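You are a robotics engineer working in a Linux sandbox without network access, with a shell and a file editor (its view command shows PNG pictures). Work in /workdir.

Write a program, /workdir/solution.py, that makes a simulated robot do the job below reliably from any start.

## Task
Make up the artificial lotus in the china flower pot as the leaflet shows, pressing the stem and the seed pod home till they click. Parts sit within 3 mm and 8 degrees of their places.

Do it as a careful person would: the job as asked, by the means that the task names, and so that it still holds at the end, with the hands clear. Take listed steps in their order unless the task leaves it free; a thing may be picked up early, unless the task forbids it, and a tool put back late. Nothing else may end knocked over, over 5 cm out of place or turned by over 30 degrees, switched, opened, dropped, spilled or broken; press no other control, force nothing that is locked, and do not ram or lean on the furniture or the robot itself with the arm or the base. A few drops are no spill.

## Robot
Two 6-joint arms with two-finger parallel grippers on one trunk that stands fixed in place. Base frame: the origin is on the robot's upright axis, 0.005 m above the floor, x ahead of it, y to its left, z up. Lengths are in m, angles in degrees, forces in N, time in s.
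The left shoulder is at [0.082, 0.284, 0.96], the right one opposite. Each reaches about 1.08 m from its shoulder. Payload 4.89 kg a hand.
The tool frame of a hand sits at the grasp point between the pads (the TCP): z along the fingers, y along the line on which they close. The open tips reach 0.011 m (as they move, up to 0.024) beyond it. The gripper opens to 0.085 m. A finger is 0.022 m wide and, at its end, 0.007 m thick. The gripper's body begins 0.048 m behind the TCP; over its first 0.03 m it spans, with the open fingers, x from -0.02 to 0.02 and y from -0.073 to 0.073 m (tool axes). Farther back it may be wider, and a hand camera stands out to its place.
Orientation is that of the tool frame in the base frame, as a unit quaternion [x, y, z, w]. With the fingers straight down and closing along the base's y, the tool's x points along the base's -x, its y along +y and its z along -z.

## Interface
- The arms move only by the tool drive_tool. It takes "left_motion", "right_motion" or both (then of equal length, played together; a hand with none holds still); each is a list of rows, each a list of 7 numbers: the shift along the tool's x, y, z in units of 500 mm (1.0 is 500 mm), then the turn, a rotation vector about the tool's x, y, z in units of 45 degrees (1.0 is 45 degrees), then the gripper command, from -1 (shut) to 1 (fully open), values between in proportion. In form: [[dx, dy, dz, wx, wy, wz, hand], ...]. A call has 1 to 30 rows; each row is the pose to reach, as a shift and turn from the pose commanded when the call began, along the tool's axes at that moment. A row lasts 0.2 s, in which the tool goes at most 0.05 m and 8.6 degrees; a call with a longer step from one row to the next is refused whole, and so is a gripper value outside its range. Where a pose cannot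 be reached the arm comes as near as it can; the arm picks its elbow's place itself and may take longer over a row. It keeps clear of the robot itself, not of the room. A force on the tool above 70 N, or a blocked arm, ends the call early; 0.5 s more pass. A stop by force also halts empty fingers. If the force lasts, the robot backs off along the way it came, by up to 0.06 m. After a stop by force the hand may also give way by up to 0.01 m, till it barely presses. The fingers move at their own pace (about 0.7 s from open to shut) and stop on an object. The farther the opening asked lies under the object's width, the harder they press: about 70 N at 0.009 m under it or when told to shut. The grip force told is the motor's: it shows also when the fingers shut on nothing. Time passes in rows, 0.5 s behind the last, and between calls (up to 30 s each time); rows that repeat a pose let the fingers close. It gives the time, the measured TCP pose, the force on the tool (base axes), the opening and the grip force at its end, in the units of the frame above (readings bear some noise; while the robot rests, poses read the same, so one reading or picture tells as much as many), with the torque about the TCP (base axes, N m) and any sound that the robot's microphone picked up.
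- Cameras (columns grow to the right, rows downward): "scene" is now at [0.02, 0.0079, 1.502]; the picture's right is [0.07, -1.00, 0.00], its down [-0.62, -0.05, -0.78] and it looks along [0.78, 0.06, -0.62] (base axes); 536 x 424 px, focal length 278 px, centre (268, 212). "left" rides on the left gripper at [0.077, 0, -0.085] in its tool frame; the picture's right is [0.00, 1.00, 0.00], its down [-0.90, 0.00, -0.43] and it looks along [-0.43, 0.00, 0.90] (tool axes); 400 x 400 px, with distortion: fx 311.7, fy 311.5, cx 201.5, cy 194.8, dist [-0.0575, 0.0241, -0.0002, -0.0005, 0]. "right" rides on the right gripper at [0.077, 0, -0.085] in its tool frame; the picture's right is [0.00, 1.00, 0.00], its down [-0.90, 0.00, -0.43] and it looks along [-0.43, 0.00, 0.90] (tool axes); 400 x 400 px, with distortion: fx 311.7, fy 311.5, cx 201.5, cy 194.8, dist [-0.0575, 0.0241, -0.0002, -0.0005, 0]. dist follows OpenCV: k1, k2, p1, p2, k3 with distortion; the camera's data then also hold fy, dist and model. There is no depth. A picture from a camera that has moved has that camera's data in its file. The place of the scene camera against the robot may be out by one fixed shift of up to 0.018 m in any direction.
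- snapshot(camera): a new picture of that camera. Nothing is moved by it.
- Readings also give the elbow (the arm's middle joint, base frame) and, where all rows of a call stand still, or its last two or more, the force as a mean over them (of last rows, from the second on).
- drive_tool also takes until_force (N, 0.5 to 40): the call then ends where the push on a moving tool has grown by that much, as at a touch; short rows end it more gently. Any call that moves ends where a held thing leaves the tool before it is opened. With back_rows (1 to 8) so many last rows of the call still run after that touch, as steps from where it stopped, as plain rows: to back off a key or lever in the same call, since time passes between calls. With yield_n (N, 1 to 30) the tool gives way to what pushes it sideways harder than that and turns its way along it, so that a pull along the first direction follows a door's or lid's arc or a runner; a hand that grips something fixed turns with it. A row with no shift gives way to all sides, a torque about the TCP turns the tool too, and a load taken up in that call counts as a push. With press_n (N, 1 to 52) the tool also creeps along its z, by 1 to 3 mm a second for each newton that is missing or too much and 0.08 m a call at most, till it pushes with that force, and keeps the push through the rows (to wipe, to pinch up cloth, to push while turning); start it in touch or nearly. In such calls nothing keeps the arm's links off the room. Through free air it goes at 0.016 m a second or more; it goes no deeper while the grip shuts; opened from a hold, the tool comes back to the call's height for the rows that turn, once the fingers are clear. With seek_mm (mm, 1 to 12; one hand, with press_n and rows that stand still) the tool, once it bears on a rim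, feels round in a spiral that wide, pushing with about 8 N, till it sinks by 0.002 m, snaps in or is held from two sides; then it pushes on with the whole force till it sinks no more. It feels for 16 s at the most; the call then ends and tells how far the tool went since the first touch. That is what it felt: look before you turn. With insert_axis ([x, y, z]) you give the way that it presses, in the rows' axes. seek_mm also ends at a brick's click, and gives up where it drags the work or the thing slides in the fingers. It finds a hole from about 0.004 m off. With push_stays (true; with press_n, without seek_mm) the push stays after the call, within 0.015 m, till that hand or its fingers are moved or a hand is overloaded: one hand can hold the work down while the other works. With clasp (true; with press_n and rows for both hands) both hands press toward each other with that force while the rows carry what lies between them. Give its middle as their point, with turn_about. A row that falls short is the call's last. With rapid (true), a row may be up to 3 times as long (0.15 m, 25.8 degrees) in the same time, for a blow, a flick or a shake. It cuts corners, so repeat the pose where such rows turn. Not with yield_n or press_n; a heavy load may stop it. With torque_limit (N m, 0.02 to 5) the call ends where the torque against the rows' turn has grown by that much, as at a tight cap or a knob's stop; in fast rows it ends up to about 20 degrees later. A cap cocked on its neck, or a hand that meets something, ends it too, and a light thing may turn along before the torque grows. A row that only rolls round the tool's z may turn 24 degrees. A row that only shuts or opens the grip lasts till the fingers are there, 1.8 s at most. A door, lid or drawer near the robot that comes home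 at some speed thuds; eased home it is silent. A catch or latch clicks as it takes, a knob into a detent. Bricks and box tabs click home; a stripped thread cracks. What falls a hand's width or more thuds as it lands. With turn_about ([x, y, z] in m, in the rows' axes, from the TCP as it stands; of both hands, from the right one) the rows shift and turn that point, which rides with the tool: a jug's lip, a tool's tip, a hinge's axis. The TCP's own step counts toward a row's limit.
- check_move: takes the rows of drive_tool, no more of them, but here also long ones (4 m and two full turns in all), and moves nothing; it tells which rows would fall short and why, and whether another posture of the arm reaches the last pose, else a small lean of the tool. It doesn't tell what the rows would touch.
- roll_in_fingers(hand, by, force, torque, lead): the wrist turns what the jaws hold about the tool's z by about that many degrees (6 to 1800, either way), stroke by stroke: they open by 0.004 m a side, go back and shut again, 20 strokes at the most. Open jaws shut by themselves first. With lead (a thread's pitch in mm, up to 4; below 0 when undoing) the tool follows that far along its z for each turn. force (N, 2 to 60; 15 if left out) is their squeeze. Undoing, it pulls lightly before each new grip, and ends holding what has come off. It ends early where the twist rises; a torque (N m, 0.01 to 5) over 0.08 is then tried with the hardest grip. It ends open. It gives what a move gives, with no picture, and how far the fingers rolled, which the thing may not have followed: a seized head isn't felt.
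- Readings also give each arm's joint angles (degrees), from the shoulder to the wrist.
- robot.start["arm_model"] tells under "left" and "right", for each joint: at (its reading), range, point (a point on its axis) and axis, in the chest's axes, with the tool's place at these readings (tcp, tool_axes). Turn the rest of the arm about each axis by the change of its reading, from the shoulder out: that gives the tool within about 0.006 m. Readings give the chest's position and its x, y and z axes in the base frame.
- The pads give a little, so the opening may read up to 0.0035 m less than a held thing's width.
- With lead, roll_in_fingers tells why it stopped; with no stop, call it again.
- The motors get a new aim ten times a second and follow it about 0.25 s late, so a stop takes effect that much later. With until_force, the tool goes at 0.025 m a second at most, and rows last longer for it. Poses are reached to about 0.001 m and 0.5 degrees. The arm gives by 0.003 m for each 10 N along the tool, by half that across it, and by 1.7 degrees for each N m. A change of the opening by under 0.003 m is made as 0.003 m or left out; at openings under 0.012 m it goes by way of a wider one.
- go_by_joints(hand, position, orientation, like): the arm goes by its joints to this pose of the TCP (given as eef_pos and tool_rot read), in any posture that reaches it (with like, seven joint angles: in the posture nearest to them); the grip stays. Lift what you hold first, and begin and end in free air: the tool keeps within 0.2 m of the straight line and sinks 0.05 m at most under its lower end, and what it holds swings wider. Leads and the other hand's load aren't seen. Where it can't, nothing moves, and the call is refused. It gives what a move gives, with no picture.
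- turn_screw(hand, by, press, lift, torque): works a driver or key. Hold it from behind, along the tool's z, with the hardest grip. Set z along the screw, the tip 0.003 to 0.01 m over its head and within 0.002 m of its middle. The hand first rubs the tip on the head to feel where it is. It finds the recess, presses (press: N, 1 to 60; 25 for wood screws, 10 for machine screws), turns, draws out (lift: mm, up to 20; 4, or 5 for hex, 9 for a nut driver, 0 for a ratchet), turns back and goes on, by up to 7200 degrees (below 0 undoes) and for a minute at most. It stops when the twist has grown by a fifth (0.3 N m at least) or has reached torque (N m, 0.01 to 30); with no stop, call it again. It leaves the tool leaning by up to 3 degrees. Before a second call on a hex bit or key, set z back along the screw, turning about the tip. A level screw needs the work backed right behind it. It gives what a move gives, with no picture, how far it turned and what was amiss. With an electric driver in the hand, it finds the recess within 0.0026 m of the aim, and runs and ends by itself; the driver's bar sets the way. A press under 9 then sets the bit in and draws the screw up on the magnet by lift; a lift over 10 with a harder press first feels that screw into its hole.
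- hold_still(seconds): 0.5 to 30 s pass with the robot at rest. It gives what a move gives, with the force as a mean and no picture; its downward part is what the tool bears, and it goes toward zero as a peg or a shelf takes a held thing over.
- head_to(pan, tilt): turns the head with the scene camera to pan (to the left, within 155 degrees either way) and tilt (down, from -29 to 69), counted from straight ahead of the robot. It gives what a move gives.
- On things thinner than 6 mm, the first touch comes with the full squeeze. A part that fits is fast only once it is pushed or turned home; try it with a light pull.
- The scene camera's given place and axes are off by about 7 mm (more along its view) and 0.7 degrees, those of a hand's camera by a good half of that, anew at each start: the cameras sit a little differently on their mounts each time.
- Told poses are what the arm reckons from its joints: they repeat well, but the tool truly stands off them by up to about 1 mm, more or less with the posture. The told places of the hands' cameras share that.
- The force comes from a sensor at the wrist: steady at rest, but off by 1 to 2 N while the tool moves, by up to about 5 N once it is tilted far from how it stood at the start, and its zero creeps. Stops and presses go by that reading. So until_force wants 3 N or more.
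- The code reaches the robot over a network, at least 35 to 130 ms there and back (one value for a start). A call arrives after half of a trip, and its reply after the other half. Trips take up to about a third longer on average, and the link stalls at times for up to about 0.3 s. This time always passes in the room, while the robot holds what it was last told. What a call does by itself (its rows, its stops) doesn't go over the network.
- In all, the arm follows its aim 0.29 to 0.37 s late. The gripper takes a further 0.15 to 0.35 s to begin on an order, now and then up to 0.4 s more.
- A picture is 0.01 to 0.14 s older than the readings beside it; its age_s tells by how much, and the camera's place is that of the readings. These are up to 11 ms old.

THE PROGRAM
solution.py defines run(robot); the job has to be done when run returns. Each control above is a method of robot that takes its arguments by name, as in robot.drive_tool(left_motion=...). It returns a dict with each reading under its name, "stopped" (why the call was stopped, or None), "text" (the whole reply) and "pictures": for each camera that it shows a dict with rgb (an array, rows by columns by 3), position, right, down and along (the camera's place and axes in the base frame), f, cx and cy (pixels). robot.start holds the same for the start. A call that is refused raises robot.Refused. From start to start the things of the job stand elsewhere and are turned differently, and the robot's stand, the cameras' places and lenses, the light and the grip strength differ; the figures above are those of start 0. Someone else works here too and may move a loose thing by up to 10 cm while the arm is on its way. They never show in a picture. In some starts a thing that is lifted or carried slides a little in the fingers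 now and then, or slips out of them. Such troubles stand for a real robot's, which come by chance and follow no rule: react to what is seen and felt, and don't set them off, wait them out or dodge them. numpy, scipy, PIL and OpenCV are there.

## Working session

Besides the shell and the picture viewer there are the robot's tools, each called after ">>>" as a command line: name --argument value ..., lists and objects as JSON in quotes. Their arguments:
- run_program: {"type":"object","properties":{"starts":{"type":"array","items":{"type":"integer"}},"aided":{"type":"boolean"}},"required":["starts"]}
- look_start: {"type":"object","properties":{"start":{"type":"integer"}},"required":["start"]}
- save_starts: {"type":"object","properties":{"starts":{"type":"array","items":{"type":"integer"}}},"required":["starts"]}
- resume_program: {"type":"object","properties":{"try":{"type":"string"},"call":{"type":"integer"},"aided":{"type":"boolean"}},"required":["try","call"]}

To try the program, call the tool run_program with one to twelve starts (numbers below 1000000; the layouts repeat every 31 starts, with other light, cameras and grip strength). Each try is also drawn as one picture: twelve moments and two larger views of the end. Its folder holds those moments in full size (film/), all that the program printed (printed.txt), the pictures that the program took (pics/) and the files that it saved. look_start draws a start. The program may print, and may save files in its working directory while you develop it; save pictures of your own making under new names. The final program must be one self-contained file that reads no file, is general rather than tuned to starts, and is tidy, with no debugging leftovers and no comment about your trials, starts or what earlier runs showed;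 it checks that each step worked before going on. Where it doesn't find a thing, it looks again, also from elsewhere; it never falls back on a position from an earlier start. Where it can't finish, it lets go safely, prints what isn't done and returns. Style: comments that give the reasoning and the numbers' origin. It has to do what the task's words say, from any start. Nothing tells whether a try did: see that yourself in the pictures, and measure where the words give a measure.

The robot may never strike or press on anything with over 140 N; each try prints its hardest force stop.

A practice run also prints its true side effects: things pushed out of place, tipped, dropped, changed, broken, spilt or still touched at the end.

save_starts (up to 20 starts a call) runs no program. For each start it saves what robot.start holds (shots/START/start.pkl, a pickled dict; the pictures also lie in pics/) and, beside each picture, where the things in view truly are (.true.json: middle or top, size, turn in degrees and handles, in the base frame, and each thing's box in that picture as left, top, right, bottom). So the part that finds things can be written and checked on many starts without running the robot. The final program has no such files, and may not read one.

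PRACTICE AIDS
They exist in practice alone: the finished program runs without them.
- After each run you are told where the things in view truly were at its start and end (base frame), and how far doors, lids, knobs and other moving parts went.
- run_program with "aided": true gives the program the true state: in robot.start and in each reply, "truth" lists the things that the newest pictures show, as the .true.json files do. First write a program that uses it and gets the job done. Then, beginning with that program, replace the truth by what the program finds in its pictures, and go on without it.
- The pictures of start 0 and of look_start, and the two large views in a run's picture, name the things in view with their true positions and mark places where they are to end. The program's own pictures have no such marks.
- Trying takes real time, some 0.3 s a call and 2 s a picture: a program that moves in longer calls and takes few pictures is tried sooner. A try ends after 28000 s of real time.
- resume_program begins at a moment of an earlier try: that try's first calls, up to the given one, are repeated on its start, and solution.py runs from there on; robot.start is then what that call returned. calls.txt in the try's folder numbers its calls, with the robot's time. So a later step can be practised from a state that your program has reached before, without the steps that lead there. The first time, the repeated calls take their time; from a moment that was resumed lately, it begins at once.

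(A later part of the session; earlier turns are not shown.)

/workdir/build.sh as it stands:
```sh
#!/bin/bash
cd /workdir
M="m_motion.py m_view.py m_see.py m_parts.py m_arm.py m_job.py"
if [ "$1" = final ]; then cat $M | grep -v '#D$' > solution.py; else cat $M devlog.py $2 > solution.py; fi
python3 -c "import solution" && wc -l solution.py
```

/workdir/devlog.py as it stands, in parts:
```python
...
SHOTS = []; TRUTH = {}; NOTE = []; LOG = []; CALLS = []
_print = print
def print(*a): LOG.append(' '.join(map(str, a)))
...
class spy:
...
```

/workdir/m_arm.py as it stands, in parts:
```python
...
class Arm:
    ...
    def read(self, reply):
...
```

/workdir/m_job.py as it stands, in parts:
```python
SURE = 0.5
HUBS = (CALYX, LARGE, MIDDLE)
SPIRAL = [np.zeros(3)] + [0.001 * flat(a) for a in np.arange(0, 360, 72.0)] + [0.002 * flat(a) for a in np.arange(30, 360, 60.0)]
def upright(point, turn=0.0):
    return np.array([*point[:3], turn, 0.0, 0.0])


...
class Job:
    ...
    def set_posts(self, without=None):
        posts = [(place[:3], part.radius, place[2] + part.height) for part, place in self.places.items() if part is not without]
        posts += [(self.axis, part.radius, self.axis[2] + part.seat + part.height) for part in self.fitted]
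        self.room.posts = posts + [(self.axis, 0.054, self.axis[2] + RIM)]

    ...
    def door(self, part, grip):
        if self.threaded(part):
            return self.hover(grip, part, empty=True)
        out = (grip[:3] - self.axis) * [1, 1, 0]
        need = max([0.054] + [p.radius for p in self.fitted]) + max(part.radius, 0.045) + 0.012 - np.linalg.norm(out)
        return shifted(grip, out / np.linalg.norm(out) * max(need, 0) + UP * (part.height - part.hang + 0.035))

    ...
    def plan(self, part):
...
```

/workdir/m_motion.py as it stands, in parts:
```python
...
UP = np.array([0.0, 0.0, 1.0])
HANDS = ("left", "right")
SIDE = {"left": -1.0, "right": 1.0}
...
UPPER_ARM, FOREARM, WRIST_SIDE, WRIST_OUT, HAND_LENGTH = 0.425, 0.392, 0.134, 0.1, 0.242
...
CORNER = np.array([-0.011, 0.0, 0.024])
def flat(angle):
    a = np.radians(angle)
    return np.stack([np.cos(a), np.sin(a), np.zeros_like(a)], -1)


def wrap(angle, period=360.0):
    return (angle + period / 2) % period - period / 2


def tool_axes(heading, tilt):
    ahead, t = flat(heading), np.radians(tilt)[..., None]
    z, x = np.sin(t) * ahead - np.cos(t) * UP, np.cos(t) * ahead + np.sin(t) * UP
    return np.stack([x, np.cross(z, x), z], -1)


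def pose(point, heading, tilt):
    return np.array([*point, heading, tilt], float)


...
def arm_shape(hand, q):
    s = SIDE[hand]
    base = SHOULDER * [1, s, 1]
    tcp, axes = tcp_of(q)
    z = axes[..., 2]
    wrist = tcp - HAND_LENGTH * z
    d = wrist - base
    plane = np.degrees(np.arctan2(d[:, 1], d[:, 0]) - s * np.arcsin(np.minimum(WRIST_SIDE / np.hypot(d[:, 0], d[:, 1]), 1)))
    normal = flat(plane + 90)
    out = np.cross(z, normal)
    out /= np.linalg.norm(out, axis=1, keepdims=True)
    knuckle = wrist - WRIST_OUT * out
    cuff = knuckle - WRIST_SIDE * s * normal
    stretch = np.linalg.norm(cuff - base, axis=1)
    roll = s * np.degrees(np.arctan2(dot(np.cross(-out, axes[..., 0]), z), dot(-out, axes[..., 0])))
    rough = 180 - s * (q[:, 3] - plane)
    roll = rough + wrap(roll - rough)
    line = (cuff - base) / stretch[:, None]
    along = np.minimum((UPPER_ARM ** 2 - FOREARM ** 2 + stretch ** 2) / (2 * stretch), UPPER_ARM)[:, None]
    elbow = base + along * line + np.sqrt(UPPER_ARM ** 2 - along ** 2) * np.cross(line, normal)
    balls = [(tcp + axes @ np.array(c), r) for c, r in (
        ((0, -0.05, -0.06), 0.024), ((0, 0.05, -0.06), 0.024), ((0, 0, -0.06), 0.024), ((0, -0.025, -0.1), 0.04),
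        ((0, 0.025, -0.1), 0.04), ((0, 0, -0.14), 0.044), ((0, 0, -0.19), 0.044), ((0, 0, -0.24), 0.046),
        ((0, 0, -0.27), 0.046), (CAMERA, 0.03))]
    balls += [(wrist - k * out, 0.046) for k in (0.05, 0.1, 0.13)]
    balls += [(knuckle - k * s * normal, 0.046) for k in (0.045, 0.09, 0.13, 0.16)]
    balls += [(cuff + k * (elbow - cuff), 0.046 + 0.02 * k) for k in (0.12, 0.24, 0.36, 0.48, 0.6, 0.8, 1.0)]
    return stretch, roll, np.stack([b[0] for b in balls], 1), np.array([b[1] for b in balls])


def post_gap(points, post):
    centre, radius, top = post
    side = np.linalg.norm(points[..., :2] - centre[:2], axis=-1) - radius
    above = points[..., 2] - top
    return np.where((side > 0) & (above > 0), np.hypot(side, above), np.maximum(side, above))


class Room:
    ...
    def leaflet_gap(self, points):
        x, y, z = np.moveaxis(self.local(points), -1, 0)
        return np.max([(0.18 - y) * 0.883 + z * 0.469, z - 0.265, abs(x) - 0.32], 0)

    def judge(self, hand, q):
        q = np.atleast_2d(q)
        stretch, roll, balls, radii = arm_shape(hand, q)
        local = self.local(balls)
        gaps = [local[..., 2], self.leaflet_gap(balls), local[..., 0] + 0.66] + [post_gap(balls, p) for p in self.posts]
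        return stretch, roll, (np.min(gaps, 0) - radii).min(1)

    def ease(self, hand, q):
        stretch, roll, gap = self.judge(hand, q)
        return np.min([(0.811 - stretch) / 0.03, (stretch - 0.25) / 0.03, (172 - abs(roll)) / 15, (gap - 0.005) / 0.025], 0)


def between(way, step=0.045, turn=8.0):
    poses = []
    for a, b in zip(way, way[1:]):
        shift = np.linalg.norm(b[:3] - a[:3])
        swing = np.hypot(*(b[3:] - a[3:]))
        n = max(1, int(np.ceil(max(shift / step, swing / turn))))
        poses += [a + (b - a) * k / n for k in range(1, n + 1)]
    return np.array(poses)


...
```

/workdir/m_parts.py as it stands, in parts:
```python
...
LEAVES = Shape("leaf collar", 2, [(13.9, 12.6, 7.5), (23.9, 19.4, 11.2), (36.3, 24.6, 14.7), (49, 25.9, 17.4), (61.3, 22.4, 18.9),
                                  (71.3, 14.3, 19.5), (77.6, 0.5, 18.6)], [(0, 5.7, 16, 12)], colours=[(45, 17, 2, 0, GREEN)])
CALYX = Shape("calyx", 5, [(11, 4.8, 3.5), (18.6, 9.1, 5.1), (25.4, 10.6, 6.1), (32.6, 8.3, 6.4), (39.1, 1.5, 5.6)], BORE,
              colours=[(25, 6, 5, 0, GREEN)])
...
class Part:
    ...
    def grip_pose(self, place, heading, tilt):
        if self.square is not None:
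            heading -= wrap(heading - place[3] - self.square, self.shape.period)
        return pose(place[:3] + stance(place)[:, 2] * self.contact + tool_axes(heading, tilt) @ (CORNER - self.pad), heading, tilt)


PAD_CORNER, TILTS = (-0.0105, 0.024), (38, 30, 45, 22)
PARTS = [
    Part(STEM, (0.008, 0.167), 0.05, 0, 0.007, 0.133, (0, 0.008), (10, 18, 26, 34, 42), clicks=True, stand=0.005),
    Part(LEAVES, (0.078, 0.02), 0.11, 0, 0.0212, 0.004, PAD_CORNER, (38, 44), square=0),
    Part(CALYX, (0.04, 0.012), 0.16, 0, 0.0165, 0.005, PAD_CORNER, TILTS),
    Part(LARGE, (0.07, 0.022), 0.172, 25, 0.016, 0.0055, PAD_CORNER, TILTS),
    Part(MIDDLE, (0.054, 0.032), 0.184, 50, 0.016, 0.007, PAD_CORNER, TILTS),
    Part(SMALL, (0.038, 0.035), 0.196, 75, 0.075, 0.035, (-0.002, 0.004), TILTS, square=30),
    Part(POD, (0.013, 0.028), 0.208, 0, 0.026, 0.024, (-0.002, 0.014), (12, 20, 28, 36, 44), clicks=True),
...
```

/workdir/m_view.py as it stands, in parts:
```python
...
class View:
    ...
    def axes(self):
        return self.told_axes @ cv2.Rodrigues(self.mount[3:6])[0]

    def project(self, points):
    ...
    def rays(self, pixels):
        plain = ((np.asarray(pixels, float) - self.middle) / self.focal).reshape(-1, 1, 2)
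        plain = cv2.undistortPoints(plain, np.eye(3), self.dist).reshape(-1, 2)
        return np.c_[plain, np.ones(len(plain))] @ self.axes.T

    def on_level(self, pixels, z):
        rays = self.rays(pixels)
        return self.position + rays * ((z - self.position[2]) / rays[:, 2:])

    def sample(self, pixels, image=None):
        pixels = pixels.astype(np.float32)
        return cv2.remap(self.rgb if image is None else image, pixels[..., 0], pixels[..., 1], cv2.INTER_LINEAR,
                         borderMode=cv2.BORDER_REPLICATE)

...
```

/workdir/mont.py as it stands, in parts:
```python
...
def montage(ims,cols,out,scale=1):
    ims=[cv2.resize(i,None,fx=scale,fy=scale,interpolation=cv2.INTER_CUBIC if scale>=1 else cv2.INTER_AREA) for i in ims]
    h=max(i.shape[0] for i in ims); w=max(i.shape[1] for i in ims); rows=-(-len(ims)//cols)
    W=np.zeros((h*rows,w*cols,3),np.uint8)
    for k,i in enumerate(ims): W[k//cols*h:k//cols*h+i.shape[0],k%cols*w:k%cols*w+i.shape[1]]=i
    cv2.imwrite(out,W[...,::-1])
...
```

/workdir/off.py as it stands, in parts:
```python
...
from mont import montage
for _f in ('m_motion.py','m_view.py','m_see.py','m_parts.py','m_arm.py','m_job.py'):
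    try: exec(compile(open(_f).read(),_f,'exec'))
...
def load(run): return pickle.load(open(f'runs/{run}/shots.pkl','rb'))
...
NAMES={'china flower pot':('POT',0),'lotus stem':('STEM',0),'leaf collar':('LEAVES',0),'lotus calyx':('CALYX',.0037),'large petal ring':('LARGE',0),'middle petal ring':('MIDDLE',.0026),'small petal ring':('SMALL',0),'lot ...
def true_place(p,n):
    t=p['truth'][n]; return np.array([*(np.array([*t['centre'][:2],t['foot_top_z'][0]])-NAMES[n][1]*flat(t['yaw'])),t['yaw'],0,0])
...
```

```bash
cd /workdir && grep -A22 -m1 '176/45' runs/018_start14/log.txt | cut -c1-150; grep -n "press" runs/018_start14/forces.txt | head -30 | cut -c1-170;  grep -B3 -A12 -m1 'thud' runs/018_start15/log.txt | cut -c1-150; grep -h pressed runs/018*/log.txt | cut -c1-100
```

```text
176/45 CHECK stem [-204.1 -119.3 45.7 0.0 0.0 0.0] t0 q0.21  off=[1.1 0.4 0.7] turn=-6.08
178/46 found stem [1.3 -0.7 -1.3 0.0 -0.0 -0.2] t0 q0.91 
178/46 plan stem    hand=right ease=0.93 turn=55.00 tilt=10.00 swing=0.00
184/49 axis by pot  [-0.1 -0.7 0.4 0.0 0.0 0.0] t0 q0.99 
191/53 hover stem [0.0 0.4 -1.5 0.0 -0.0 -0.2] t0 q0.85 
197/53 grip stem [0.2 -0.4 -0.2 0.0 -0.1 -0.1] t0 q0.00  o=6.90 sq=91.70 off=[-0.5 0.0 -0.2]
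200/54 held stem [0.4 0.3 0.5 0.0 0.4 0.0] t0 q0.83 was [-0.3 0.3 -0.4 0.0 0.6 0.1] t0 calm=0.80
202/55 scene    best=0.98 here=0.98
203/56 held stem [0.9 -1.3 -1.5 0.0 -0.3 -0.3] t0 q0.60 was [-0.1 -0.9 -0.8 0.0 -0.2 0.2] t0 calm=0.53
208/56 down    h=1.26
212/56 pressed    clicks=1 h=[-0.1 -0.6 -1.3] f=[-2.0 1.9 29.2]
221/59 CHECK stem [0.2 0.4 -0.7 0.0 0.0 0.0] t0 q0.85  off=[-1.6 1.1 -0.7] turn=10.83
221/59 plan leaf collar    hand=right ease=0.07 turn=97.63 tilt=38.00 swing=-7.63
227/62 axis by pot  [0.3 0.2 0.3 0.0 0.0 0.0] t0 q0.85 
227/62 axis by tip  [0.2 0.2 0.2 0.0 0.0 0.0] t0 q0.71 
230/64 hover leaf c [0.2 0.3 -0.4 -0.4 0.0 0.0] t0 q1.00 
232/65 close leaf c [-0.0 0.0 -0.4 -0.4 0.0 0.0] t0 q1.00 
238/65 grip leaf c [-0.0 0.0 -0.4 -0.4 0.0 0.0] t0 q0.00  o=20.00 sq=36.10 off=[0.1 0.3 -0.0]
241/66 held leaf c [0.1 -0.3 -1.6 0.0 0.7 -0.3] t0 q0.94 was [-0.3 -0.7 -0.8 -0.1 0.1 0.2] t0 calm=0.94
243/67 scene    best=0.99 here=0.99
244/68 held leaf c [0.1 0.3 -1.6 0.1 1.1 -0.6] t0 q0.94 was [-0.1 0.3 -0.2 -0.0 0.1 0.2] t0 calm=0.97
256/68 down    h=-0.31
264/71 CHECK leaf c [0.2 -0.5 0.3 0.3 0.0 0.0] t0 q0.77  off=[-0.0 0.3 0.3] turn=-0.69
153:209 fit/press/move at=[574.8 -443.9 919.3] f=[-1.1 0.0 7.1] m=[3.0 -3.0 3.0] o=6.9 
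154:210 fit/press/move at=[574.8 -444.9 919.1] f=[-1.1 0.5 15.9] m=[-5.0 -14.0 3.0] o=6.9 
155:211 fit/press/move at=[574.7 -443.2 918.9] f=[-2.3 -0.9 22.5] m=[-15.0 -11.0 3.0] o=6.9 
156:212 fit/press/move at=[574.6 -444.4 918.1] f=[-2.5 1.7 29.8] m=[-14.0 5.0 0.0] o=6.9 
157:213 fit/press/move at=[573.7 -444.0 918.1] f=[-0.1 0.2 0.2] m=[-19.0 -38.0 3.0] o=6.9 
323:454 press_from_above/go/move at=[582.3 -440.9 1010.8] f=[-0.7 -1.5 0.6] m=[25.0 -4.0 13.0] o=0.0 
324:455 add/press_from_above/move at=[581.4 -441.7 996.1] f=[-0.6 -1.4 0.9] m=[26.0 -3.0 11.0] o=0.0 
325:456 press_from_above/settle/move at=[582.1 -440.6 997.2] f=[-0.8 -1.7 0.2] m=[22.0 -6.0 14.0] o=0.0 
326:457 press_from_above/settle/move at=[581.6 -440.6 996.3] f=[0.0 -1.6 0.4] m=[23.0 2.0 5.0] o=0.0 
327:458 press_from_above/settle/move at=[582.6 -441.4 996.2] f=[-0.4 -1.7 0.6] m=[26.0 -1.0 9.0] o=0.0 
328:459 add/press_from_above/feel_down at=[581.9 -441.0 990.6] f=[-0.5 -1.2 1.5] m=[23.0 -1.0 10.0] o=0.0 STOP
329:460 press_from_above/press/move at=[581.8 -440.7 990.5] f=[-0.4 -1.7 5.6] m=[20.0 -1.0 9.0] o=0.0 
330:461 press_from_above/press/move at=[581.9 -440.8 990.3] f=[-0.2 -1.1 11.1] m=[7.0 2.0 6.0] o=0.0 
331:462 press_from_above/press/move at=[582.0 -441.0 990.2] f=[-0.4 -1.7 14.9] m=[9.0 0.0 9.0] o=0.0 
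332:463 press_from_above/press/move at=[582.8 -441.5 990.2] f=[-1.2 -0.7 20.9] m=[5.0 -1.0 12.0] o=0.0 
333:464 press_from_above/press/move at=[581.7 -441.1 989.0] f=[0.3 -1.3 24.6] m=[2.0 0.0 7.0] o=0.0 
334:465 press_from_above/press/move at=[581.6 -441.1 989.3] f=[0.6 -1.3 10.3] m=[13.0 -5.0 10.0] o=0.0 
335:466 press_from_above/press/move at=[581.8 -441.1 989.4] f=[0.0 -1.4 4.0] m=[18.0 -4.0 11.0] o=0.0 
336:467 add/press_from_above/move at=[581.4 -441.3 1012.5] f=[-0.2 -1.5 -0.3] m=[14.0 1.0 6.0] o=0.0 
181/63 hover large  [0.3 0.0 -1.0 0.1 0.0 0.0] t0 q1.00 
183/64 close large  [0.1 -0.1 -1.0 0.1 0.0 0.0] t0 q1.00 
189/64 grip large  [0.1 -0.1 -1.0 0.1 0.0 0.0] t0 q0.00  o=16.10 sq=40.10 off=[-0.2 -0.4 0.8]
  !! 191 heard: thud
  !! 191 stopped in row 12 (right hand): the held thing left the tool; the commanded pose is now the measured one
Trying again: stopped in row 12 (right hand): the held thing left the tool; the commanded pose is now the measured one.
199/67 CHECK large  [-71.5 270.0 172.7 -11.0 0.0 0.0] t0 q0.10  off=[0.1 -0.2 1.3] turn=-16.04
201/68 found large  [0.1 1.0 1.8 0.4 0.4 -0.5] t0 q0.99 
201/68 plan large petal ring    hand=right ease=0.78 turn=55.00 tilt=38.00 swing=4.56
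207/71 axis by calyx  [-0.0 0.7 -0.9 0.0 0.0 0.0] t0 q0.69 
207/71 axis by tip  [-0.7 0.4 -0.9 0.0 0.0 0.0] t0 q0.82 
214/75 hover large  [0.5 0.0 -0.3 0.3 -0.0 -0.2] t0 q1.00 
216/76 close large  [0.6 0.1 -0.9 0.3 0.3 -0.4] t0 q1.00 
225/76 grip large  [0.6 0.1 -0.9 0.3 0.3 -0.4] t0 q0.00  o=15.60 sq=39.70 off=[-0.4 -0.3 1.1]
228/77 held large  [-0.1 0.3 -1.0 0.2 0.7 -0.4] t0 q0.87 was [0.3 0.1 -0.2 0.3 -0.2 -0.2] t0 calm=0.85
230/78 scene    best=1.00 here=1.00
76/30 pressed    clicks=1 h=[0.1 0.0 -1.3] f=[-1.1 1.2 20.0]
356/113 pressed    clicks=1 h=[-0.1 -0.0 -2.0] f=[-0.7 -0.7 48.1]
78/31 pressed    clicks=1 h=[0.0 0.0 0.0] f=[0.0 0.0 0.0]
333/108 pressed    clicks=1 h=[-0.2 0.1 -1.6] f=[0.0 0.2 41.9]
82/31 pressed    clicks=1 h=[-0.4 0.1 -1.3] f=[-0.7 0.9 24.0]
330/106 pressed    clicks=1 h=[0.2 -0.1 -1.6] f=[-0.5 0.5 21.1]
212/56 pressed    clicks=1 h=[-0.1 -0.6 -1.3] f=[-2.0 1.9 29.2]
464/131 pressed    clicks=1 h=[-0.2 -0.1 -1.6] f=[0.8 -0.1 23.1]
80/31 pressed    clicks=1 h=[0.1 -0.1 -1.1] f=[-1.5 1.0 8.8]
365/118 pressed    clicks=1 h=[0.1 0.0 -1.5] f=[0.1 -0.5 20.5]
78/30 pressed    clicks=1 h=[0.3 0.1 -1.0] f=[-2.4 0.3 20.7]
77/31 pressed    clicks=1 h=[-0.3 0.4 -1.3] f=[-0.8 0.4 9.5]
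324/106 pressed    clicks=1 h=[0.0 -0.1 -1.9] f=[0.2 0.5 35.9]
78/31 pressed    clicks=1 h=[0.0 0.0 0.0] f=[0.0 0.0 0.0]
362/118 pressed    clicks=1 h=[0.2 0.2 -1.9] f=[-1.0 0.6 40.6]
```

```bash
cd /workdir && cat > t17.py <<'E'
from off import *
S=load('018_start14')
for i in (62,63,64):
    p=S[i]
    if p['hand']=='scene': continue
    tcp,ax=p['tool']; heading=np.degrees(np.arctan2(ax[1,1],ax[0,1]))+90; tilt=np.degrees(np.arctan2(ax[2,0],-ax[2,2]))
    q=pose(tcp+ax@CORNER,wrap(heading),tilt); O=true_place(S[60],'china flower pot')[:3]
    st,ro,b,r=arm_shape(p['hand'],q[None]); g=post_gap(b,(O,.0035,O[2]+.217))[0]-r
    print(i,q,st,ro); print(g*1000); print((b[0]-O)[[5,6,7,8,10,12,13,16,17]]*1000)
E
python3 t17.py; grep -n "^22[6-9]\|^23[0-9]" runs/018_start14/forces.txt | cut -c1-150; grep "^23[0-9]" runs/018_start14/calls.txt; ls runs/018_start14/film
```

```text
63 [ 0.71 -0.2   0.81 60.31 38.09] [0.47] [120.19]
[207.8  204.08 200.53 162.46 160.34 131.22 101.09  79.51  76.37 239.68  66.55  74.63  88.28  38.01  13.43  14.24  29.45  54.88  97.35 140.84 184.77 228.94 302.81 376.87]
[[ 80.88 159.38 191.58]
 [ 65.6  132.58 230.93]
 [ 50.32 105.78 270.28]
 [ 41.15  89.7  293.89]
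 [  2.36 108.93 256.34]
 [-73.39 115.67 231.52]
 [-48.97  68.32 240.83]
 [-59.17 -46.23 240.83]
 [-84.17 -17.9  279.06]]
64 [ 0.7  -0.19  0.78 60.73 38.03] [0.46] [120.42]
[212.87 206.62 204.43 167.12 163.57 135.28 104.6   74.18  63.98 243.61  65.91  79.06  94.26  41.3   13.82  10.88  24.48  39.83  77.95 119.41 162.2  205.64 278.76 352.36]
[[ 76.13 166.17 161.08]
 [ 61.07 139.3  200.47]
 [ 46.01 112.44 239.86]
 [ 36.98  96.31 263.49]
 [ -1.95 115.04 225.84]
 [-77.73 120.94 200.89]
 [-52.8   73.86 210.25]
 [-61.72 -40.79 210.25]
 [-84.18 -12.97 250.37]]
165:226 view_from/go/move at=[582.6 -441.1 993.5] f=[-2.4 1.0 0.1] m=[-15.0 -23.0 -19.0] o=85.1 
166:229 view_from/go/move at=[707.7 -201.3 808.7] f=[-2.0 0.5 0.7] m=[-13.0 -19.0 -15.0] o=85.1 
167:231 fit/pick/move at=[702.3 -194.3 778.1] f=[-1.7 0.4 0.6] m=[-10.0 -16.0 -10.0] o=35.2 
168:233 fit/pick/move at=[703.3 -194.8 776.2] f=[-1.5 0.9 0.6] m=[-16.0 -12.0 -10.0] o=35.2 
169:234 pick/settle/move at=[702.5 -194.0 776.2] f=[-1.0 1.1 1.1] m=[-22.0 -6.0 -8.0] o=35.2 
170:235 pick/settle/move at=[702.3 -194.2 777.4] f=[-2.4 1.0 0.1] m=[-16.0 -25.0 -19.0] o=35.2 
171:236 pick/settle/move at=[703.3 -194.6 776.2] f=[-1.8 1.3 0.4] m=[-19.0 -17.0 -16.0] o=35.2 
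172:237 fit/pick/feel_down at=[703.0 -194.0 756.4] f=[-1.4 1.1 0.5] m=[-19.0 -12.0 -11.0] o=35.7 
173:238 add/fit/pick/set_jaws at=[702.9 -194.0 756.3] f=[-1.4 1.1 0.4] m=[-20.0 -13.0 -11.0] o=20.0 
174:239 add/fit/move at=[702.9 -194.2 806.9] f=[-1.6 0.4 -0.4] m=[-5.0 -20.0 -11.0] o=20.0 
230 321.6 s snapshot
231 324.2 s drive_tool
232 324.3 s snapshot
233 325.5 s drive_tool
234 326.6 s drive_tool
235 327.7 s drive_tool
236 328.9 s drive_tool
237 332.4 s drive_tool
238 334.3 s drive_tool
239 336.7 s drive_tool
00_0s.png
01_43s.png
02_84s.png
03_129s.png
04_180s.png
05_251s.png
06_318s.png
07_409s.png
08_470s.png
09_555s.png
10_608s.png
11_683s.png
```

```bash
cd /workdir && cat kin.py | head -40; cat > ex7.py <<'E'
def run(robot):
    robot = spy(robot)
    arm = Arm(robot, 'right'); L = Arm(robot, 'left')
    _print(robot.start['right_joint angles'], robot.start['right_elbow'])
    robot.snapshot(camera='scene')
    robot.go_by_joints(hand='left', position=[0.45, -0.02, 0.97], orientation=Rotation.from_matrix(tool_axes(np.float64(-75), np.float64(100))).as_quat().tolist())
    robot.snapshot(camera='left')
    pickle.dump(SHOTS, open('shots.pkl', 'wb'))
E
./build.sh dev ex7.py
```

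```text
import numpy as np
def over(yaw,tilt):
    a,t=np.radians([yaw,tilt]); h=np.array([np.cos(a),np.sin(a),0]); up=np.array([0,0,1.])
    z=np.sin(t)*h-np.cos(t)*up; x=np.cos(t)*h+np.sin(t)*up
    return np.array([x,np.cross(z,x),z]).T
def ik(hand,p,R):
    s=1 if hand=='right' else -1
    B=np.array([0.06,-0.42*s,0.96]); z=R[:,2]; W=p-0.242*z; d=W-B
    phi=np.arctan2(d[1],d[0])-s*np.arcsin(0.134/np.hypot(*d[:2]))
    u=np.array([np.cos(phi),np.sin(phi),0]); n=np.array([-u[1],u[0],0])
    a=np.cross(z,n); a/=np.linalg.norm(a)
    W1=W-0.1*a-0.134*s*n; L=np.linalg.norm(W1-B)
    q7=s*np.degrees(np.arctan2(np.cross(-a,R[:,0])@z,-a@R[:,0]))
    return L,q7,s*np.degrees(phi),np.degrees(np.arccos(-s*z@n))
1153 solution.py
```

>>> resume_program --try "018_start14" --call 231 --aided true

```text
start 14: the program ran to its end; ended at 327 s after 3 calls; force stops 0; side effects: lotus stem is still touched; picture: runs/019_start14/film.png
truly, at the start (base frame, m): china flower pot middle [0.583, -0.441, 0.791], turned -127.0 degrees; leaf collar middle [0.703, -0.194, 0.763], turned -119.0 degrees; lotus calyx middle [0.731, -0.421, 0.759], turned -127.0 degrees; large petal ring middle [0.477, -0.687, 0.765], turned -127.0 degrees; middle petal ring middle [0.446, -0.529, 0.769], turned -127.0 degrees; small petal ring middle [0.603, -0.596, 0.771], turned -127.0 degrees; lotus stem middle [0.788, -0.321, 0.842], turned -127.0 degrees; lotus seed pod middle [0.614, -0.302, 0.767], turned -127.0 degrees; dark grey work board middle [0.599, -0.454, 0.764], turned -127.0 degrees; lotus leaflet middle [0.796, -0.68, 0.877], turned -128.0 degrees
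truly, at the end (base frame, m): china flower pot middle [0.583, -0.44, 0.792], turned -126.0 degrees; leaf collar middle [0.703, -0.194, 0.763], turned -119.0 degrees; large petal ring middle [0.477, -0.687, 0.765], turned -127.0 degrees; middle petal ring middle [0.446, -0.529, 0.769], turned -127.0 degrees; lotus seed pod middle [0.614, -0.302, 0.767], turned -127.0 degrees; dark grey work board middle [0.599, -0.454, 0.764], turned -127.0 degrees; teal pyjama shorts middle [0.679, -0.488, 0.645], its own corners (two of the hem, then the upper outer ends) [[0.686, -0.092, 0.648], [0.297, -0.593, 0.648], [0.748, -0.793, 0.649], [0.989, -0.482, 0.653]], the middle of its top edge [0.87, -0.637, 0.644], 100% lying open; pressing board middle [0.681, -0.489, 0.639], turned -128.0 degrees
[-4.5, 37.4, 0.0, 111.1, 166.6, 55.9, 120.4] [0.3182, -0.433, 1.2982]
```

```bash
cd /workdir && cat > t17.py <<'E'
from off import *
S=load('019_start14'); S0=load('018_start14'); p=S0[64]
tcp,ax=p['tool']; heading=np.degrees(np.arctan2(ax[1,1],ax[0,1]))+90; tilt=np.degrees(np.arctan2(ax[2,0],-ax[2,2]))
q=pose(tcp+ax@CORNER,wrap(heading),tilt); st,ro,b,r=arm_shape(p['hand'],q[None]); ims=[]; print(b[0][-1])
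for s in S:
    v=View(s); im=cv2.resize(s['rgb'],None,fx=1.5,fy=1.5)
    for c,rr in zip(b[0],r):
        u=v.project(c)*1.5; cv2.circle(im,(int(u[0]),int(u[1])),int(1.5*rr*v.focal[0]/abs((c-v.position)@v.axes[:,2])),(0,255,0),1)
    ims.append(im[:600,-600:])
cv2.imwrite('v/a.png',np.hstack(ims)[...,::-1])
E
python3 t17.py
```

```text
[ 0.32 -0.44  1.3 ]
```

View /workdir/v/a.png

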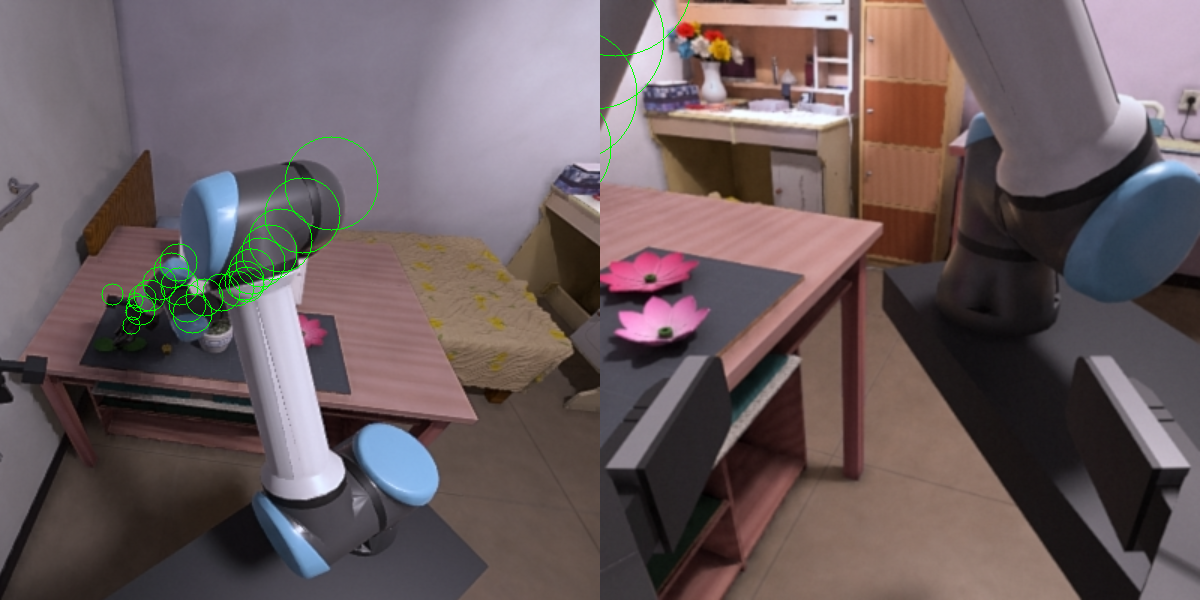

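```bash
cd /workdir && python3 - <<'E'
s=open('m_motion.py').read()
s=s.replace("(wrist - k * out, 0.046)","(wrist - k * out, 0.06)").replace("(knuckle - k * s * normal, 0.046)","(knuckle - k * s * normal, 0.066)").replace("0.046 + 0.02 * k) for k","0.056 + 0.015 * k) for k")
s=s.replace("((0, 0, -0.24), 0.046),\n        ((0, 0, -0.27), 0.046)","((0, 0, -0.24), 0.052),\n        ((0, 0, -0.27), 0.052)")
old=s[s.index("    def judge(self"):s.index("def between(")]
s=s.replace(old,'''    def ease(self, hand, q):
        stretch, roll, balls, radii = arm_shape(hand, np.atleast_2d(q))
        local = self.local(balls)
        gap = np.min([self.leaflet_gap(balls), local[..., 0] + 0.68] + [post_gap(balls, p) for p in self.posts], 0) - radii
        return np.min([(0.811 - stretch) / 0.03, (stretch - 0.25) / 0.03, (172 - abs(roll)) / 15, (gap.min(1) - 0.005) / 0.025,
                       ((local[..., 2] - radii).min(1) - 0.003) / 0.006], 0)


''')
open('m_motion.py','w').write(s)
E
ls shots/0 shots/0/pics; cat > t18.py <<'E'
from off import *
import json,glob
def D(*a,**k): globals()['LAST']=k
def layout(n):
    st=pickle.load(open(f'shots/{n}/start.pkl','rb')); T={}
    for f in glob.glob(f'shots/{n}/pics/*.true.json'):
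        j=json.load(open(f)); j=j.get('things',j) if isinstance(j,dict) else j
        for t in j: T[t['name']]=t
    class R: start=st
    job=Job(R); O=true_place({'truth':T},'china flower pot') if 'china flower pot' in T else None
    if O is None:
        b=T['dark grey work board']; O=np.array([*(np.array([*b['centre'][:2],b['foot_top_z'][0]+.009])-.02*flat(b['yaw']+90)),b['yaw'],0,0])
    f=O[3]+90; job.room=Room(O[:3]+.02*flat(f),f); job.axis=O[:3].copy(); job.turn=O[3]
    for part,nm,(x,y,t) in zip(PARTS,list(NAMES)[1:],[(-.22,.09,0),(-.27,-.055,8),(-.11,.105,0),(.26,.065,0),(.15,-.055,0),(.11,.11,0),(-.13,-.06,0)]):
        job.places[part]=true_place({'truth':T},nm) if nm in T else upright(O[:3]+x*flat(f-90)+y*flat(f)+UP*part.stand,O[3]+t)
    return job
if __name__=='__main__':
  for n in range(31):
    job=layout(n); out=[]
    for part in PARTS:
        try: job.plan(part)
        except Stuck: pass
        if LAST['ease']<0.4: out.append(f"{part.name[:5]} {LAST['hand'][0]} e{LAST['ease']:.2f} t{LAST['turn']:.0f}/{LAST['tilt']:.0f}")
        job.fitted.append(part); del job.places[part]
    if out: print(n,job.axis[:2],round(job.room.facing),out)
E
python3 t18.py
```

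```text
shots/0:
pics
start.pkl

shots/0/pics:
000_left.json
000_left.png
000_left.true.json
000_right.json
000_right.png
000_right.true.json
000_scene.json
000_scene.png
000_scene.true.jsonTraceback (most recent call last):
  File "/workdir/t18.py", line 21, in <module>
    try: job.plan(part)
         ~~~~~~~~^^^^^^
  File "m_job.py", line 223, in plan
    D('plan ' + part.name, hand=arm.hand, ease=ease, turn=SIDE[arm.hand] * (grip[3] - self.room.facing), tilt=grip[4], swing=seated[3] - grip[3])  #D
    ^
NameError: name 'D' is not defined
```

```bash
cd /workdir && sed -i "s/^def D(\*a,\*\*k): globals()\['LAST'\]=k/import off\nLAST={}\noff.D=lambda *a,**k: LAST.update(k)/" t18.py && python3 t18.py
```

```text
0 [0.73 0.15] 9 ['leaf  l e0.07 t82/38']
1 [0.82 0.1 ] 1 ['leaf  l e0.07 t82/38']
2 [ 0.76 -0.18] -13 ['leaf  l e0.07 t82/38']
3 [ 0.8  -0.08] -7 ['leaf  l e0.07 t82/38']
4 [0.83 0.15] 4 ['leaf  l e0.07 t82/38']
5 [0.76 0.11] 7 ['leaf  l e0.07 t82/38']
6 [0.73 0.17] 9 ['leaf  l e0.07 t82/38']
7 [0.82 0.13] 8 ['leaf  l e0.07 t82/38']
8 [0.67 0.4 ] 39 ['leaf  l e0.07 t82/38']
9 [0.81 0.01] -3 ['leaf  l e0.07 t82/38']
10 [0.73 0.18] 3 ['leaf  l e0.07 t82/38']
11 [0.8  0.05] 0 ['leaf  l e0.07 t82/38']
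12 [ 0.8  -0.02] 0 ['leaf  l e0.07 t82/38']
13 [0.75 0.09] 13 ['leaf  l e0.07 t82/38']
14 [ 0.58 -0.44] -37 ['leaf  r e0.07 t278/38']
15 [0.84 0.07] 9 ['leaf  l e0.07 t82/38']
16 [0.84 0.06] 3 ['leaf  l e0.07 t82/38']
17 [0.83 0.08] 7 ['leaf  l e0.07 t82/38']
18 [ 0.74 -0.14] -9 ['leaf  l e0.07 t82/38']
19 [0.69 0.37] 32 ['leaf  l e0.07 t82/38']
20 [0.79 0.1 ] 0 ['leaf  l e0.07 t82/38']
21 [0.8  0.19] 15 ['leaf  l e0.07 t82/38', 'small r e0.15 t60/45']
22 [ 0.75 -0.01] -7 ['leaf  l e0.07 t82/38']
23 [ 0.73 -0.07] -12 ['leaf  l e0.07 t82/38']
24 [ 0.77 -0.01] -9 ['leaf  l e0.07 t82/38']
25 [ 0.75 -0.04] -14 ['leaf  l e0.07 t82/38']
26 [0.8  0.17] 13 ['leaf  l e0.07 t82/38']
27 [0.85 0.2 ] 11 ['leaf  l e0.07 t82/38', 'small r e-1.21 t0/45']
28 [0.69 0.35] 32 ['leaf  l e0.07 t82/38']
29 [ 0.76 -0.04] -11 ['leaf  l e0.07 t82/38']
30 [ 0.8  -0.04] -4 ['leaf  l e0.07 t82/38']
```

```bash
cd /workdir && python3 - <<'E'
s=open('m_motion.py').read()
old=s[s.index("        gap = np.min([self.leaflet_gap(balls)"):s.index("def between(")]
s=s.replace(old,'''        gap = np.min([local[..., 2], self.leaflet_gap(balls), local[..., 0] + 0.68] + [post_gap(balls, p) for p in self.posts], 0) - radii
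        margin = np.where(radii > 0.041, 0.02, 0.01)
        return np.min([(0.811 - stretch) / 0.03, (stretch - 0.25) / 0.03, (172 - abs(roll)) / 15, ((gap - 0.002) / margin).min(1)], 0)


''')
open('m_motion.py','w').write(s)
E
python3 t18.py; cat > t19.py <<'E'
from t18 import *
for n,k,turns,tilts in ((27,5,(0,60),(22,30,38,45,52,60)),(14,1,(90,),(38,44,50,56))):
    job=layout(n)
    for part in PARTS[:k]: job.fitted.append(part); del job.places[part]
    part=PARTS[k]; job.set_posts(part)
    for h in HANDS:
      for turn in turns:
        for tilt in tilts:
            g=part.grip_pose(job.places[part],job.room.facing+SIDE[h]*turn,tilt); st,ro,b,r=arm_shape(h,g[None]); gap=np.min([post_gap(b,p) for p in job.room.posts],0)[0]-r
            if st[0]<.86: print(n,h,turn,tilt,st.round(3),ro.round(),gap.argmin(),round(gap.min()*1000))
E
python3 t19.py
```

```text
21 [0.8  0.19] 15 ['small r e0.15 t60/45']
27 [0.85 0.2 ] 11 ['small r e-1.27 t60/45']
27 left 0 22 [0.79] [202.] 14 -53
27 left 0 30 [0.77] [201.] 14 -63
27 left 0 38 [0.75] [200.] 15 -63
27 left 0 45 [0.74] [199.] 15 -52
27 left 0 52 [0.74] [197.] 15 -52
27 left 0 60 [0.74] [194.] 16 -47
27 left 60 22 [0.79] [140.] 12 -49
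27 left 60 30 [0.77] [140.] 11 -65
27 left 60 38 [0.75] [142.] 10 -70
27 left 60 45 [0.74] [144.] 10 -72
27 left 60 52 [0.73] [146.] 6 -75
27 left 60 60 [0.73] [151.] 6 -72
27 right 0 30 [0.86] [192.] 3 -14
27 right 0 38 [0.84] [191.] 3 -20
27 right 0 45 [0.83] [190.] 3 -25
27 right 0 52 [0.82] [189.] 3 -28
27 right 0 60 [0.82] [188.] 3 -30
27 right 60 38 [0.86] [132.] 0 25
27 right 60 45 [0.85] [134.] 0 29
27 right 60 52 [0.84] [137.] 0 33
27 right 60 60 [0.84] [141.] 0 36
14 left 90 38 [0.75] [85.] 9 140
14 left 90 44 [0.75] [82.] 9 151
14 left 90 50 [0.75] [79.] 9 161
14 left 90 56 [0.75] [75.] 1 168
14 right 90 38 [0.46] [120.] 15 -13
14 right 90 44 [0.45] [120.] 14 -3
14 right 90 50 [0.45] [120.] 8 -2
14 right 90 56 [0.44] [121.] 8 -21
```

```bash
cd /workdir && cat > t19.py <<'E'
from t18 import *
for n,k,turns,tilts in ((27,5,(60,120,180),(0,10,15,22,30,38,45)),(21,5,(60,120),(22,30,38,45,52))):
    job=layout(n)
    for part in PARTS[:k]: job.fitted.append(part); del job.places[part]
    part=PARTS[k]; job.set_posts(part)
    for h in HANDS:
      for turn in turns:
        for tilt in tilts:
            g=part.grip_pose(job.places[part],job.room.facing+SIDE[h]*turn,tilt); st,ro,b,r=arm_shape(h,np.array([g,job.door(part,g)])); gap=np.min([post_gap(b,p) for p in job.room.posts],0)[0]-r; lg=(job.room.leaflet_gap(b)-r).min(0)
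            if st[0]<.82 and gap.min()>-.03: print(n,h,turn,tilt,(st*1000).round(),ro.round()[0],gap.argmin(),round(gap.min()*1000),'leaflet',lg.argmin(),round(lg.min()*1000))
job=layout(14); job.fitted.append(PARTS[0]); del job.places[PARTS[0]]; job.plan(PARTS[1]); print(LAST)
v=View(load('019_start14')[0]); print(job.room.local(v.on_level(np.array([[0,478],[60,415]])/1.5+[536-400,0],-0.005)))
E
python3 t19.py
```

```text
27 left 60 15 [812. 817.] 140.0 13 -29 leaflet 0 70
21 left 120 22 [818. 824.] 80.0 11 -5 leaflet 0 53
21 left 120 30 [818. 824.] 77.0 12 -12 leaflet 0 47
21 right 60 38 [817. 817.] 128.0 0 25 leaflet 1 75
21 right 60 45 [807. 805.] 129.0 0 29 leaflet 1 76
21 right 60 52 [801. 797.] 132.0 0 32 leaflet 1 75
{'hand': 'right', 'ease': np.float64(0.4763551234127668), 'turn': np.float64(278.0), 'tilt': np.float64(38.0), 'swing': np.float64(-8.0)}
[[-0.87 -0.27 -0.76]
 [-0.74  0.05 -0.76]]
```

```bash
cd /workdir && cat > t19.py <<'E'
from t18 import *
ims=[]
for n in (14,0):
    job=layout(n); pic=job.robot.start['pictures']['scene']; v=View(pic); im=cv2.resize(pic['rgb'],None,fx=1.5,fy=1.5); R=job.room
    for x,c in ((-.66,(255,0,0)),(-.74,(0,255,0)),(-.82,(0,0,255))):
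        for y in np.arange(-.6,1.2,.04):
            p=R.centre+x*flat(R.facing-90)+y*flat(R.facing); p[2]=-.005; u=v.project(p)*1.5; cv2.circle(im,(int(u[0]),int(u[1])),1,c,-1)
    ims.append(im[100:,:420])
cv2.imwrite('v/a.png',np.hstack(ims)[...,::-1])
job=layout(14); part=PARTS[1]; g=part.grip_pose(job.places[part],job.room.facing-90,38); st,ro,b,r=arm_shape('left',g[None]); print((job.room.local(b)[0,:,0]-r).round(2))
E
python3 t19.py
```

```text
[-0.34 -0.33 -0.34 -0.38 -0.37 -0.41 -0.44 -0.47 -0.49 -0.3  -0.47 -0.46 -0.46 -0.51 -0.56 -0.6  -0.62 -0.58 -0.57 -0.57 -0.56 -0.55 -0.54 -0.53]
```

View /workdir/v/a.png

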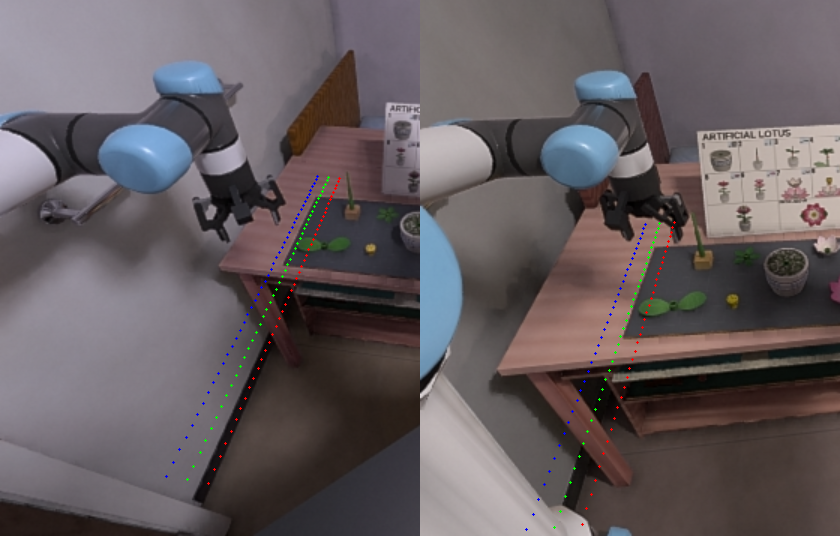

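```bash
cd /workdir && cat > t19.py <<'E'
from t18 import *
job=layout(14); v=View(job.robot.start['pictures']['scene']); R=job.room
def hit(px,x):
    r=v.rays((np.array([px])+[0,100])/1.5)[0]; a=R.local(v.position); d=R.local(v.position+r)-a; return a+d*(x-a[0])/d[0]
print('plate',hit((52,210),-.67))
for x in (-.62,-.6,-.58): print(x,hit((80,220),x),hit((88,208),x),hit((240,85),x))
for run in ('018_start14','018_start3','014_start0'):
    S=load(run); job=layout(int(run.split('start')[1])); m=[]
    for i,p in enumerate(S):
        if p['hand']!='left': continue
        tcp,ax=p['tool']; q=pose(tcp+ax@CORNER,wrap(np.degrees(np.arctan2(ax[1,1],ax[0,1]))+90),np.degrees(np.arctan2(ax[2,0],-ax[2,2]))); st,ro,b,r=arm_shape('left',q[None]); l=job.room.local(b)[0]; k=np.argmin(l[:,0]-r); m.append((round(l[k,0]-r[k],2),i,p['name'],k,l[k]))
    print(run,sorted(m,key=lambda a:a[0])[:2])
E
python3 t19.py
```

```text
plate [-0.67 -0.34  0.31]
-0.62 [-0.62 -0.35  0.29] [-0.62 -0.32  0.3 ] [-0.62  0.29  0.28]
-0.6 [-0.6  -0.36  0.31] [-0.6  -0.33  0.31] [-0.6   0.26  0.3 ]
-0.58 [-0.58 -0.37  0.32] [-0.58 -0.35  0.33] [-0.58  0.23  0.31]
018_start14 [(np.float64(-0.5), 120, 'survey/locate_axis', np.int64(16), array([-0.43, -0.21,  0.41])), (np.float64(-0.5), 123, 'view_from/pick', np.int64(16), array([-0.43, -0.27,  0.22]))]
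018_start3 [(np.float64(-0.62), 38, 'view_from/pick', np.int64(16), array([-0.56, -0.22,  0.27])), (np.float64(-0.62), 39, 'pick/fit', np.int64(16), array([-0.56, -0.23,  0.25]))]
014_start0 [(np.float64(-0.61), 38, 'view_from/pick', np.int64(16), array([-0.54, -0.24,  0.29])), (np.float64(-0.61), 39, 'pick/fit', np.int64(16), array([-0.54, -0.24,  0.26]))]
```

```bash
cd /workdir && cat > t19.py <<'E'
from t18 import *
ims=[]
for n in range(31):
    job=layout(n); pic=job.robot.start['pictures']['scene']; v=View(pic); im=pic['rgb'].copy(); R=job.room
    for x,c in ((-.66,(255,0,0)),(-.74,(0,255,0))):
        for y in np.arange(-.6,.4,.08):
            p=R.centre+x*flat(R.facing-90)+y*flat(R.facing); p[2]=-.005; u=v.project(p); cv2.circle(im,(int(u[0]),int(u[1])),2,c,-1)
    cv2.putText(im,str(n),(5,90),0,.8,(255,255,0),2)
    ims.append(cv2.resize(im[64:,:270],None,fx=.6,fy=.6,interpolation=cv2.INTER_AREA))
montage(ims,8,'v/a.png')
E
python3 t19.py
```

```text
(no output)
```

View /workdir/v/a.png

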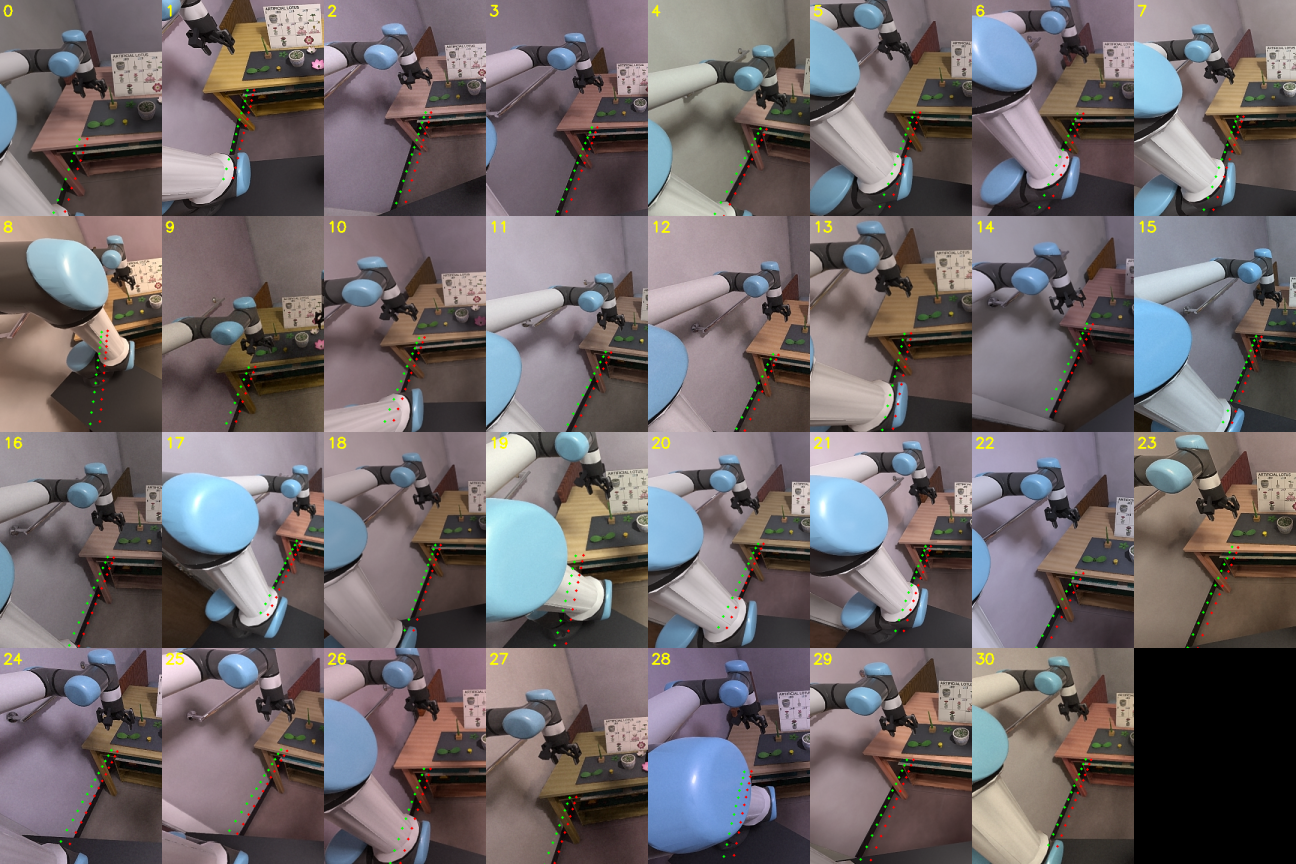

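```bash
cd /workdir && cat > t19.py <<'E'
from t18 import *
out=[]
for n in range(31):
    job=layout(n); v=View(job.robot.start['pictures']['scene']); R=job.room
    xs=np.arange(-.85,-.55,.005); P=R.centre+xs[None,:,None]*flat(R.facing-90)+np.arange(-.5,.1,.02)[:,None,None]*flat(R.facing); P[...,2]=-.005
    g=np.log(v.sample(v.project(P)).sum(-1)+20); d=np.percentile(g[:,2:]-g[:,:-2],70,axis=0); out.append(f'{n}:{xs[1+d.argmax()]:.3f}({d.max():.1f}) z{R.centre[2]:.3f}')
print(*out)
E
python3 t19.py; python3 - <<'E'
s=open('m_motion.py').read()
s=s.replace("""        gap = np.min([local[..., 2], self.leaflet_gap(balls), local[..., 0] + 0.68] + [post_gap(balls, p) for p in self.posts], 0) - radii
""","""        wall = np.minimum(local[..., 0] + 0.62, np.hypot(np.maximum(local[..., 0] + 0.56, 0), local[..., 2] - 0.32) - 0.015)
        gap = np.min([local[..., 2], self.leaflet_gap(balls), wall] + [post_gap(balls, p) for p in self.posts], 0) - radii
""")
s=s.replace("for k in (0.045, 0.09, 0.13, 0.16)]","for k in (0.045, 0.09, WRIST_SIDE)]")
open('m_motion.py','w').write(s)
s=open('m_parts.py').read()
s=s.replace("0.0212, 0.004, PAD_CORNER, (38, 44), square=0)","0.0212, 0.007, PAD_CORNER, (38, 44))").replace("(-0.002, 0.004), TILTS, square=30)","(-0.002, 0.004), TILTS + (52,), square=30)")
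open('m_parts.py','w').write(s)
s=open('m_job.py').read()
s=s.replace("HUBS = (CALYX,","HUBS = (LEAVES, CALYX,")
open('m_job.py','w').write(s)
E
python3 t18.py
```

```text
0:-0.655(0.1) z0.739 1:-0.710(0.7) z0.738 2:-0.735(0.7) z0.735 3:-0.720(0.6) z0.742 4:-0.665(0.6) z0.737 5:-0.670(0.5) z0.740 6:-0.590(0.4) z0.750 7:-0.655(0.2) z0.745 8:-0.735(0.1) z0.740 9:-0.660(0.4) z0.735 10:-0.660(0.2) z0.741 11:-0.685(0.8) z0.753 12:-0.715(0.8) z0.737 13:-0.690(0.5) z0.735 14:-0.650(0.7) z0.753 15:-0.720(0.5) z0.747 16:-0.665(0.7) z0.749 17:-0.720(0.5) z0.752 18:-0.685(0.6) z0.754 19:-0.820(0.1) z0.741 20:-0.635(0.7) z0.740 21:-0.595(0.4) z0.748 22:-0.705(0.7) z0.737 23:-0.720(0.9) z0.753 24:-0.620(0.9) z0.745 25:-0.610(0.7) z0.746 26:-0.580(0.4) z0.735 27:-0.655(0.3) z0.744 28:-0.610(0.1) z0.749 29:-0.725(0.7) z0.743 30:-0.715(0.8) z0.744
21 [0.8  0.19] 15 ['small r e0.34 t60/52']
27 [0.85 0.2 ] 11 ['small r e-1.08 t60/52']
```

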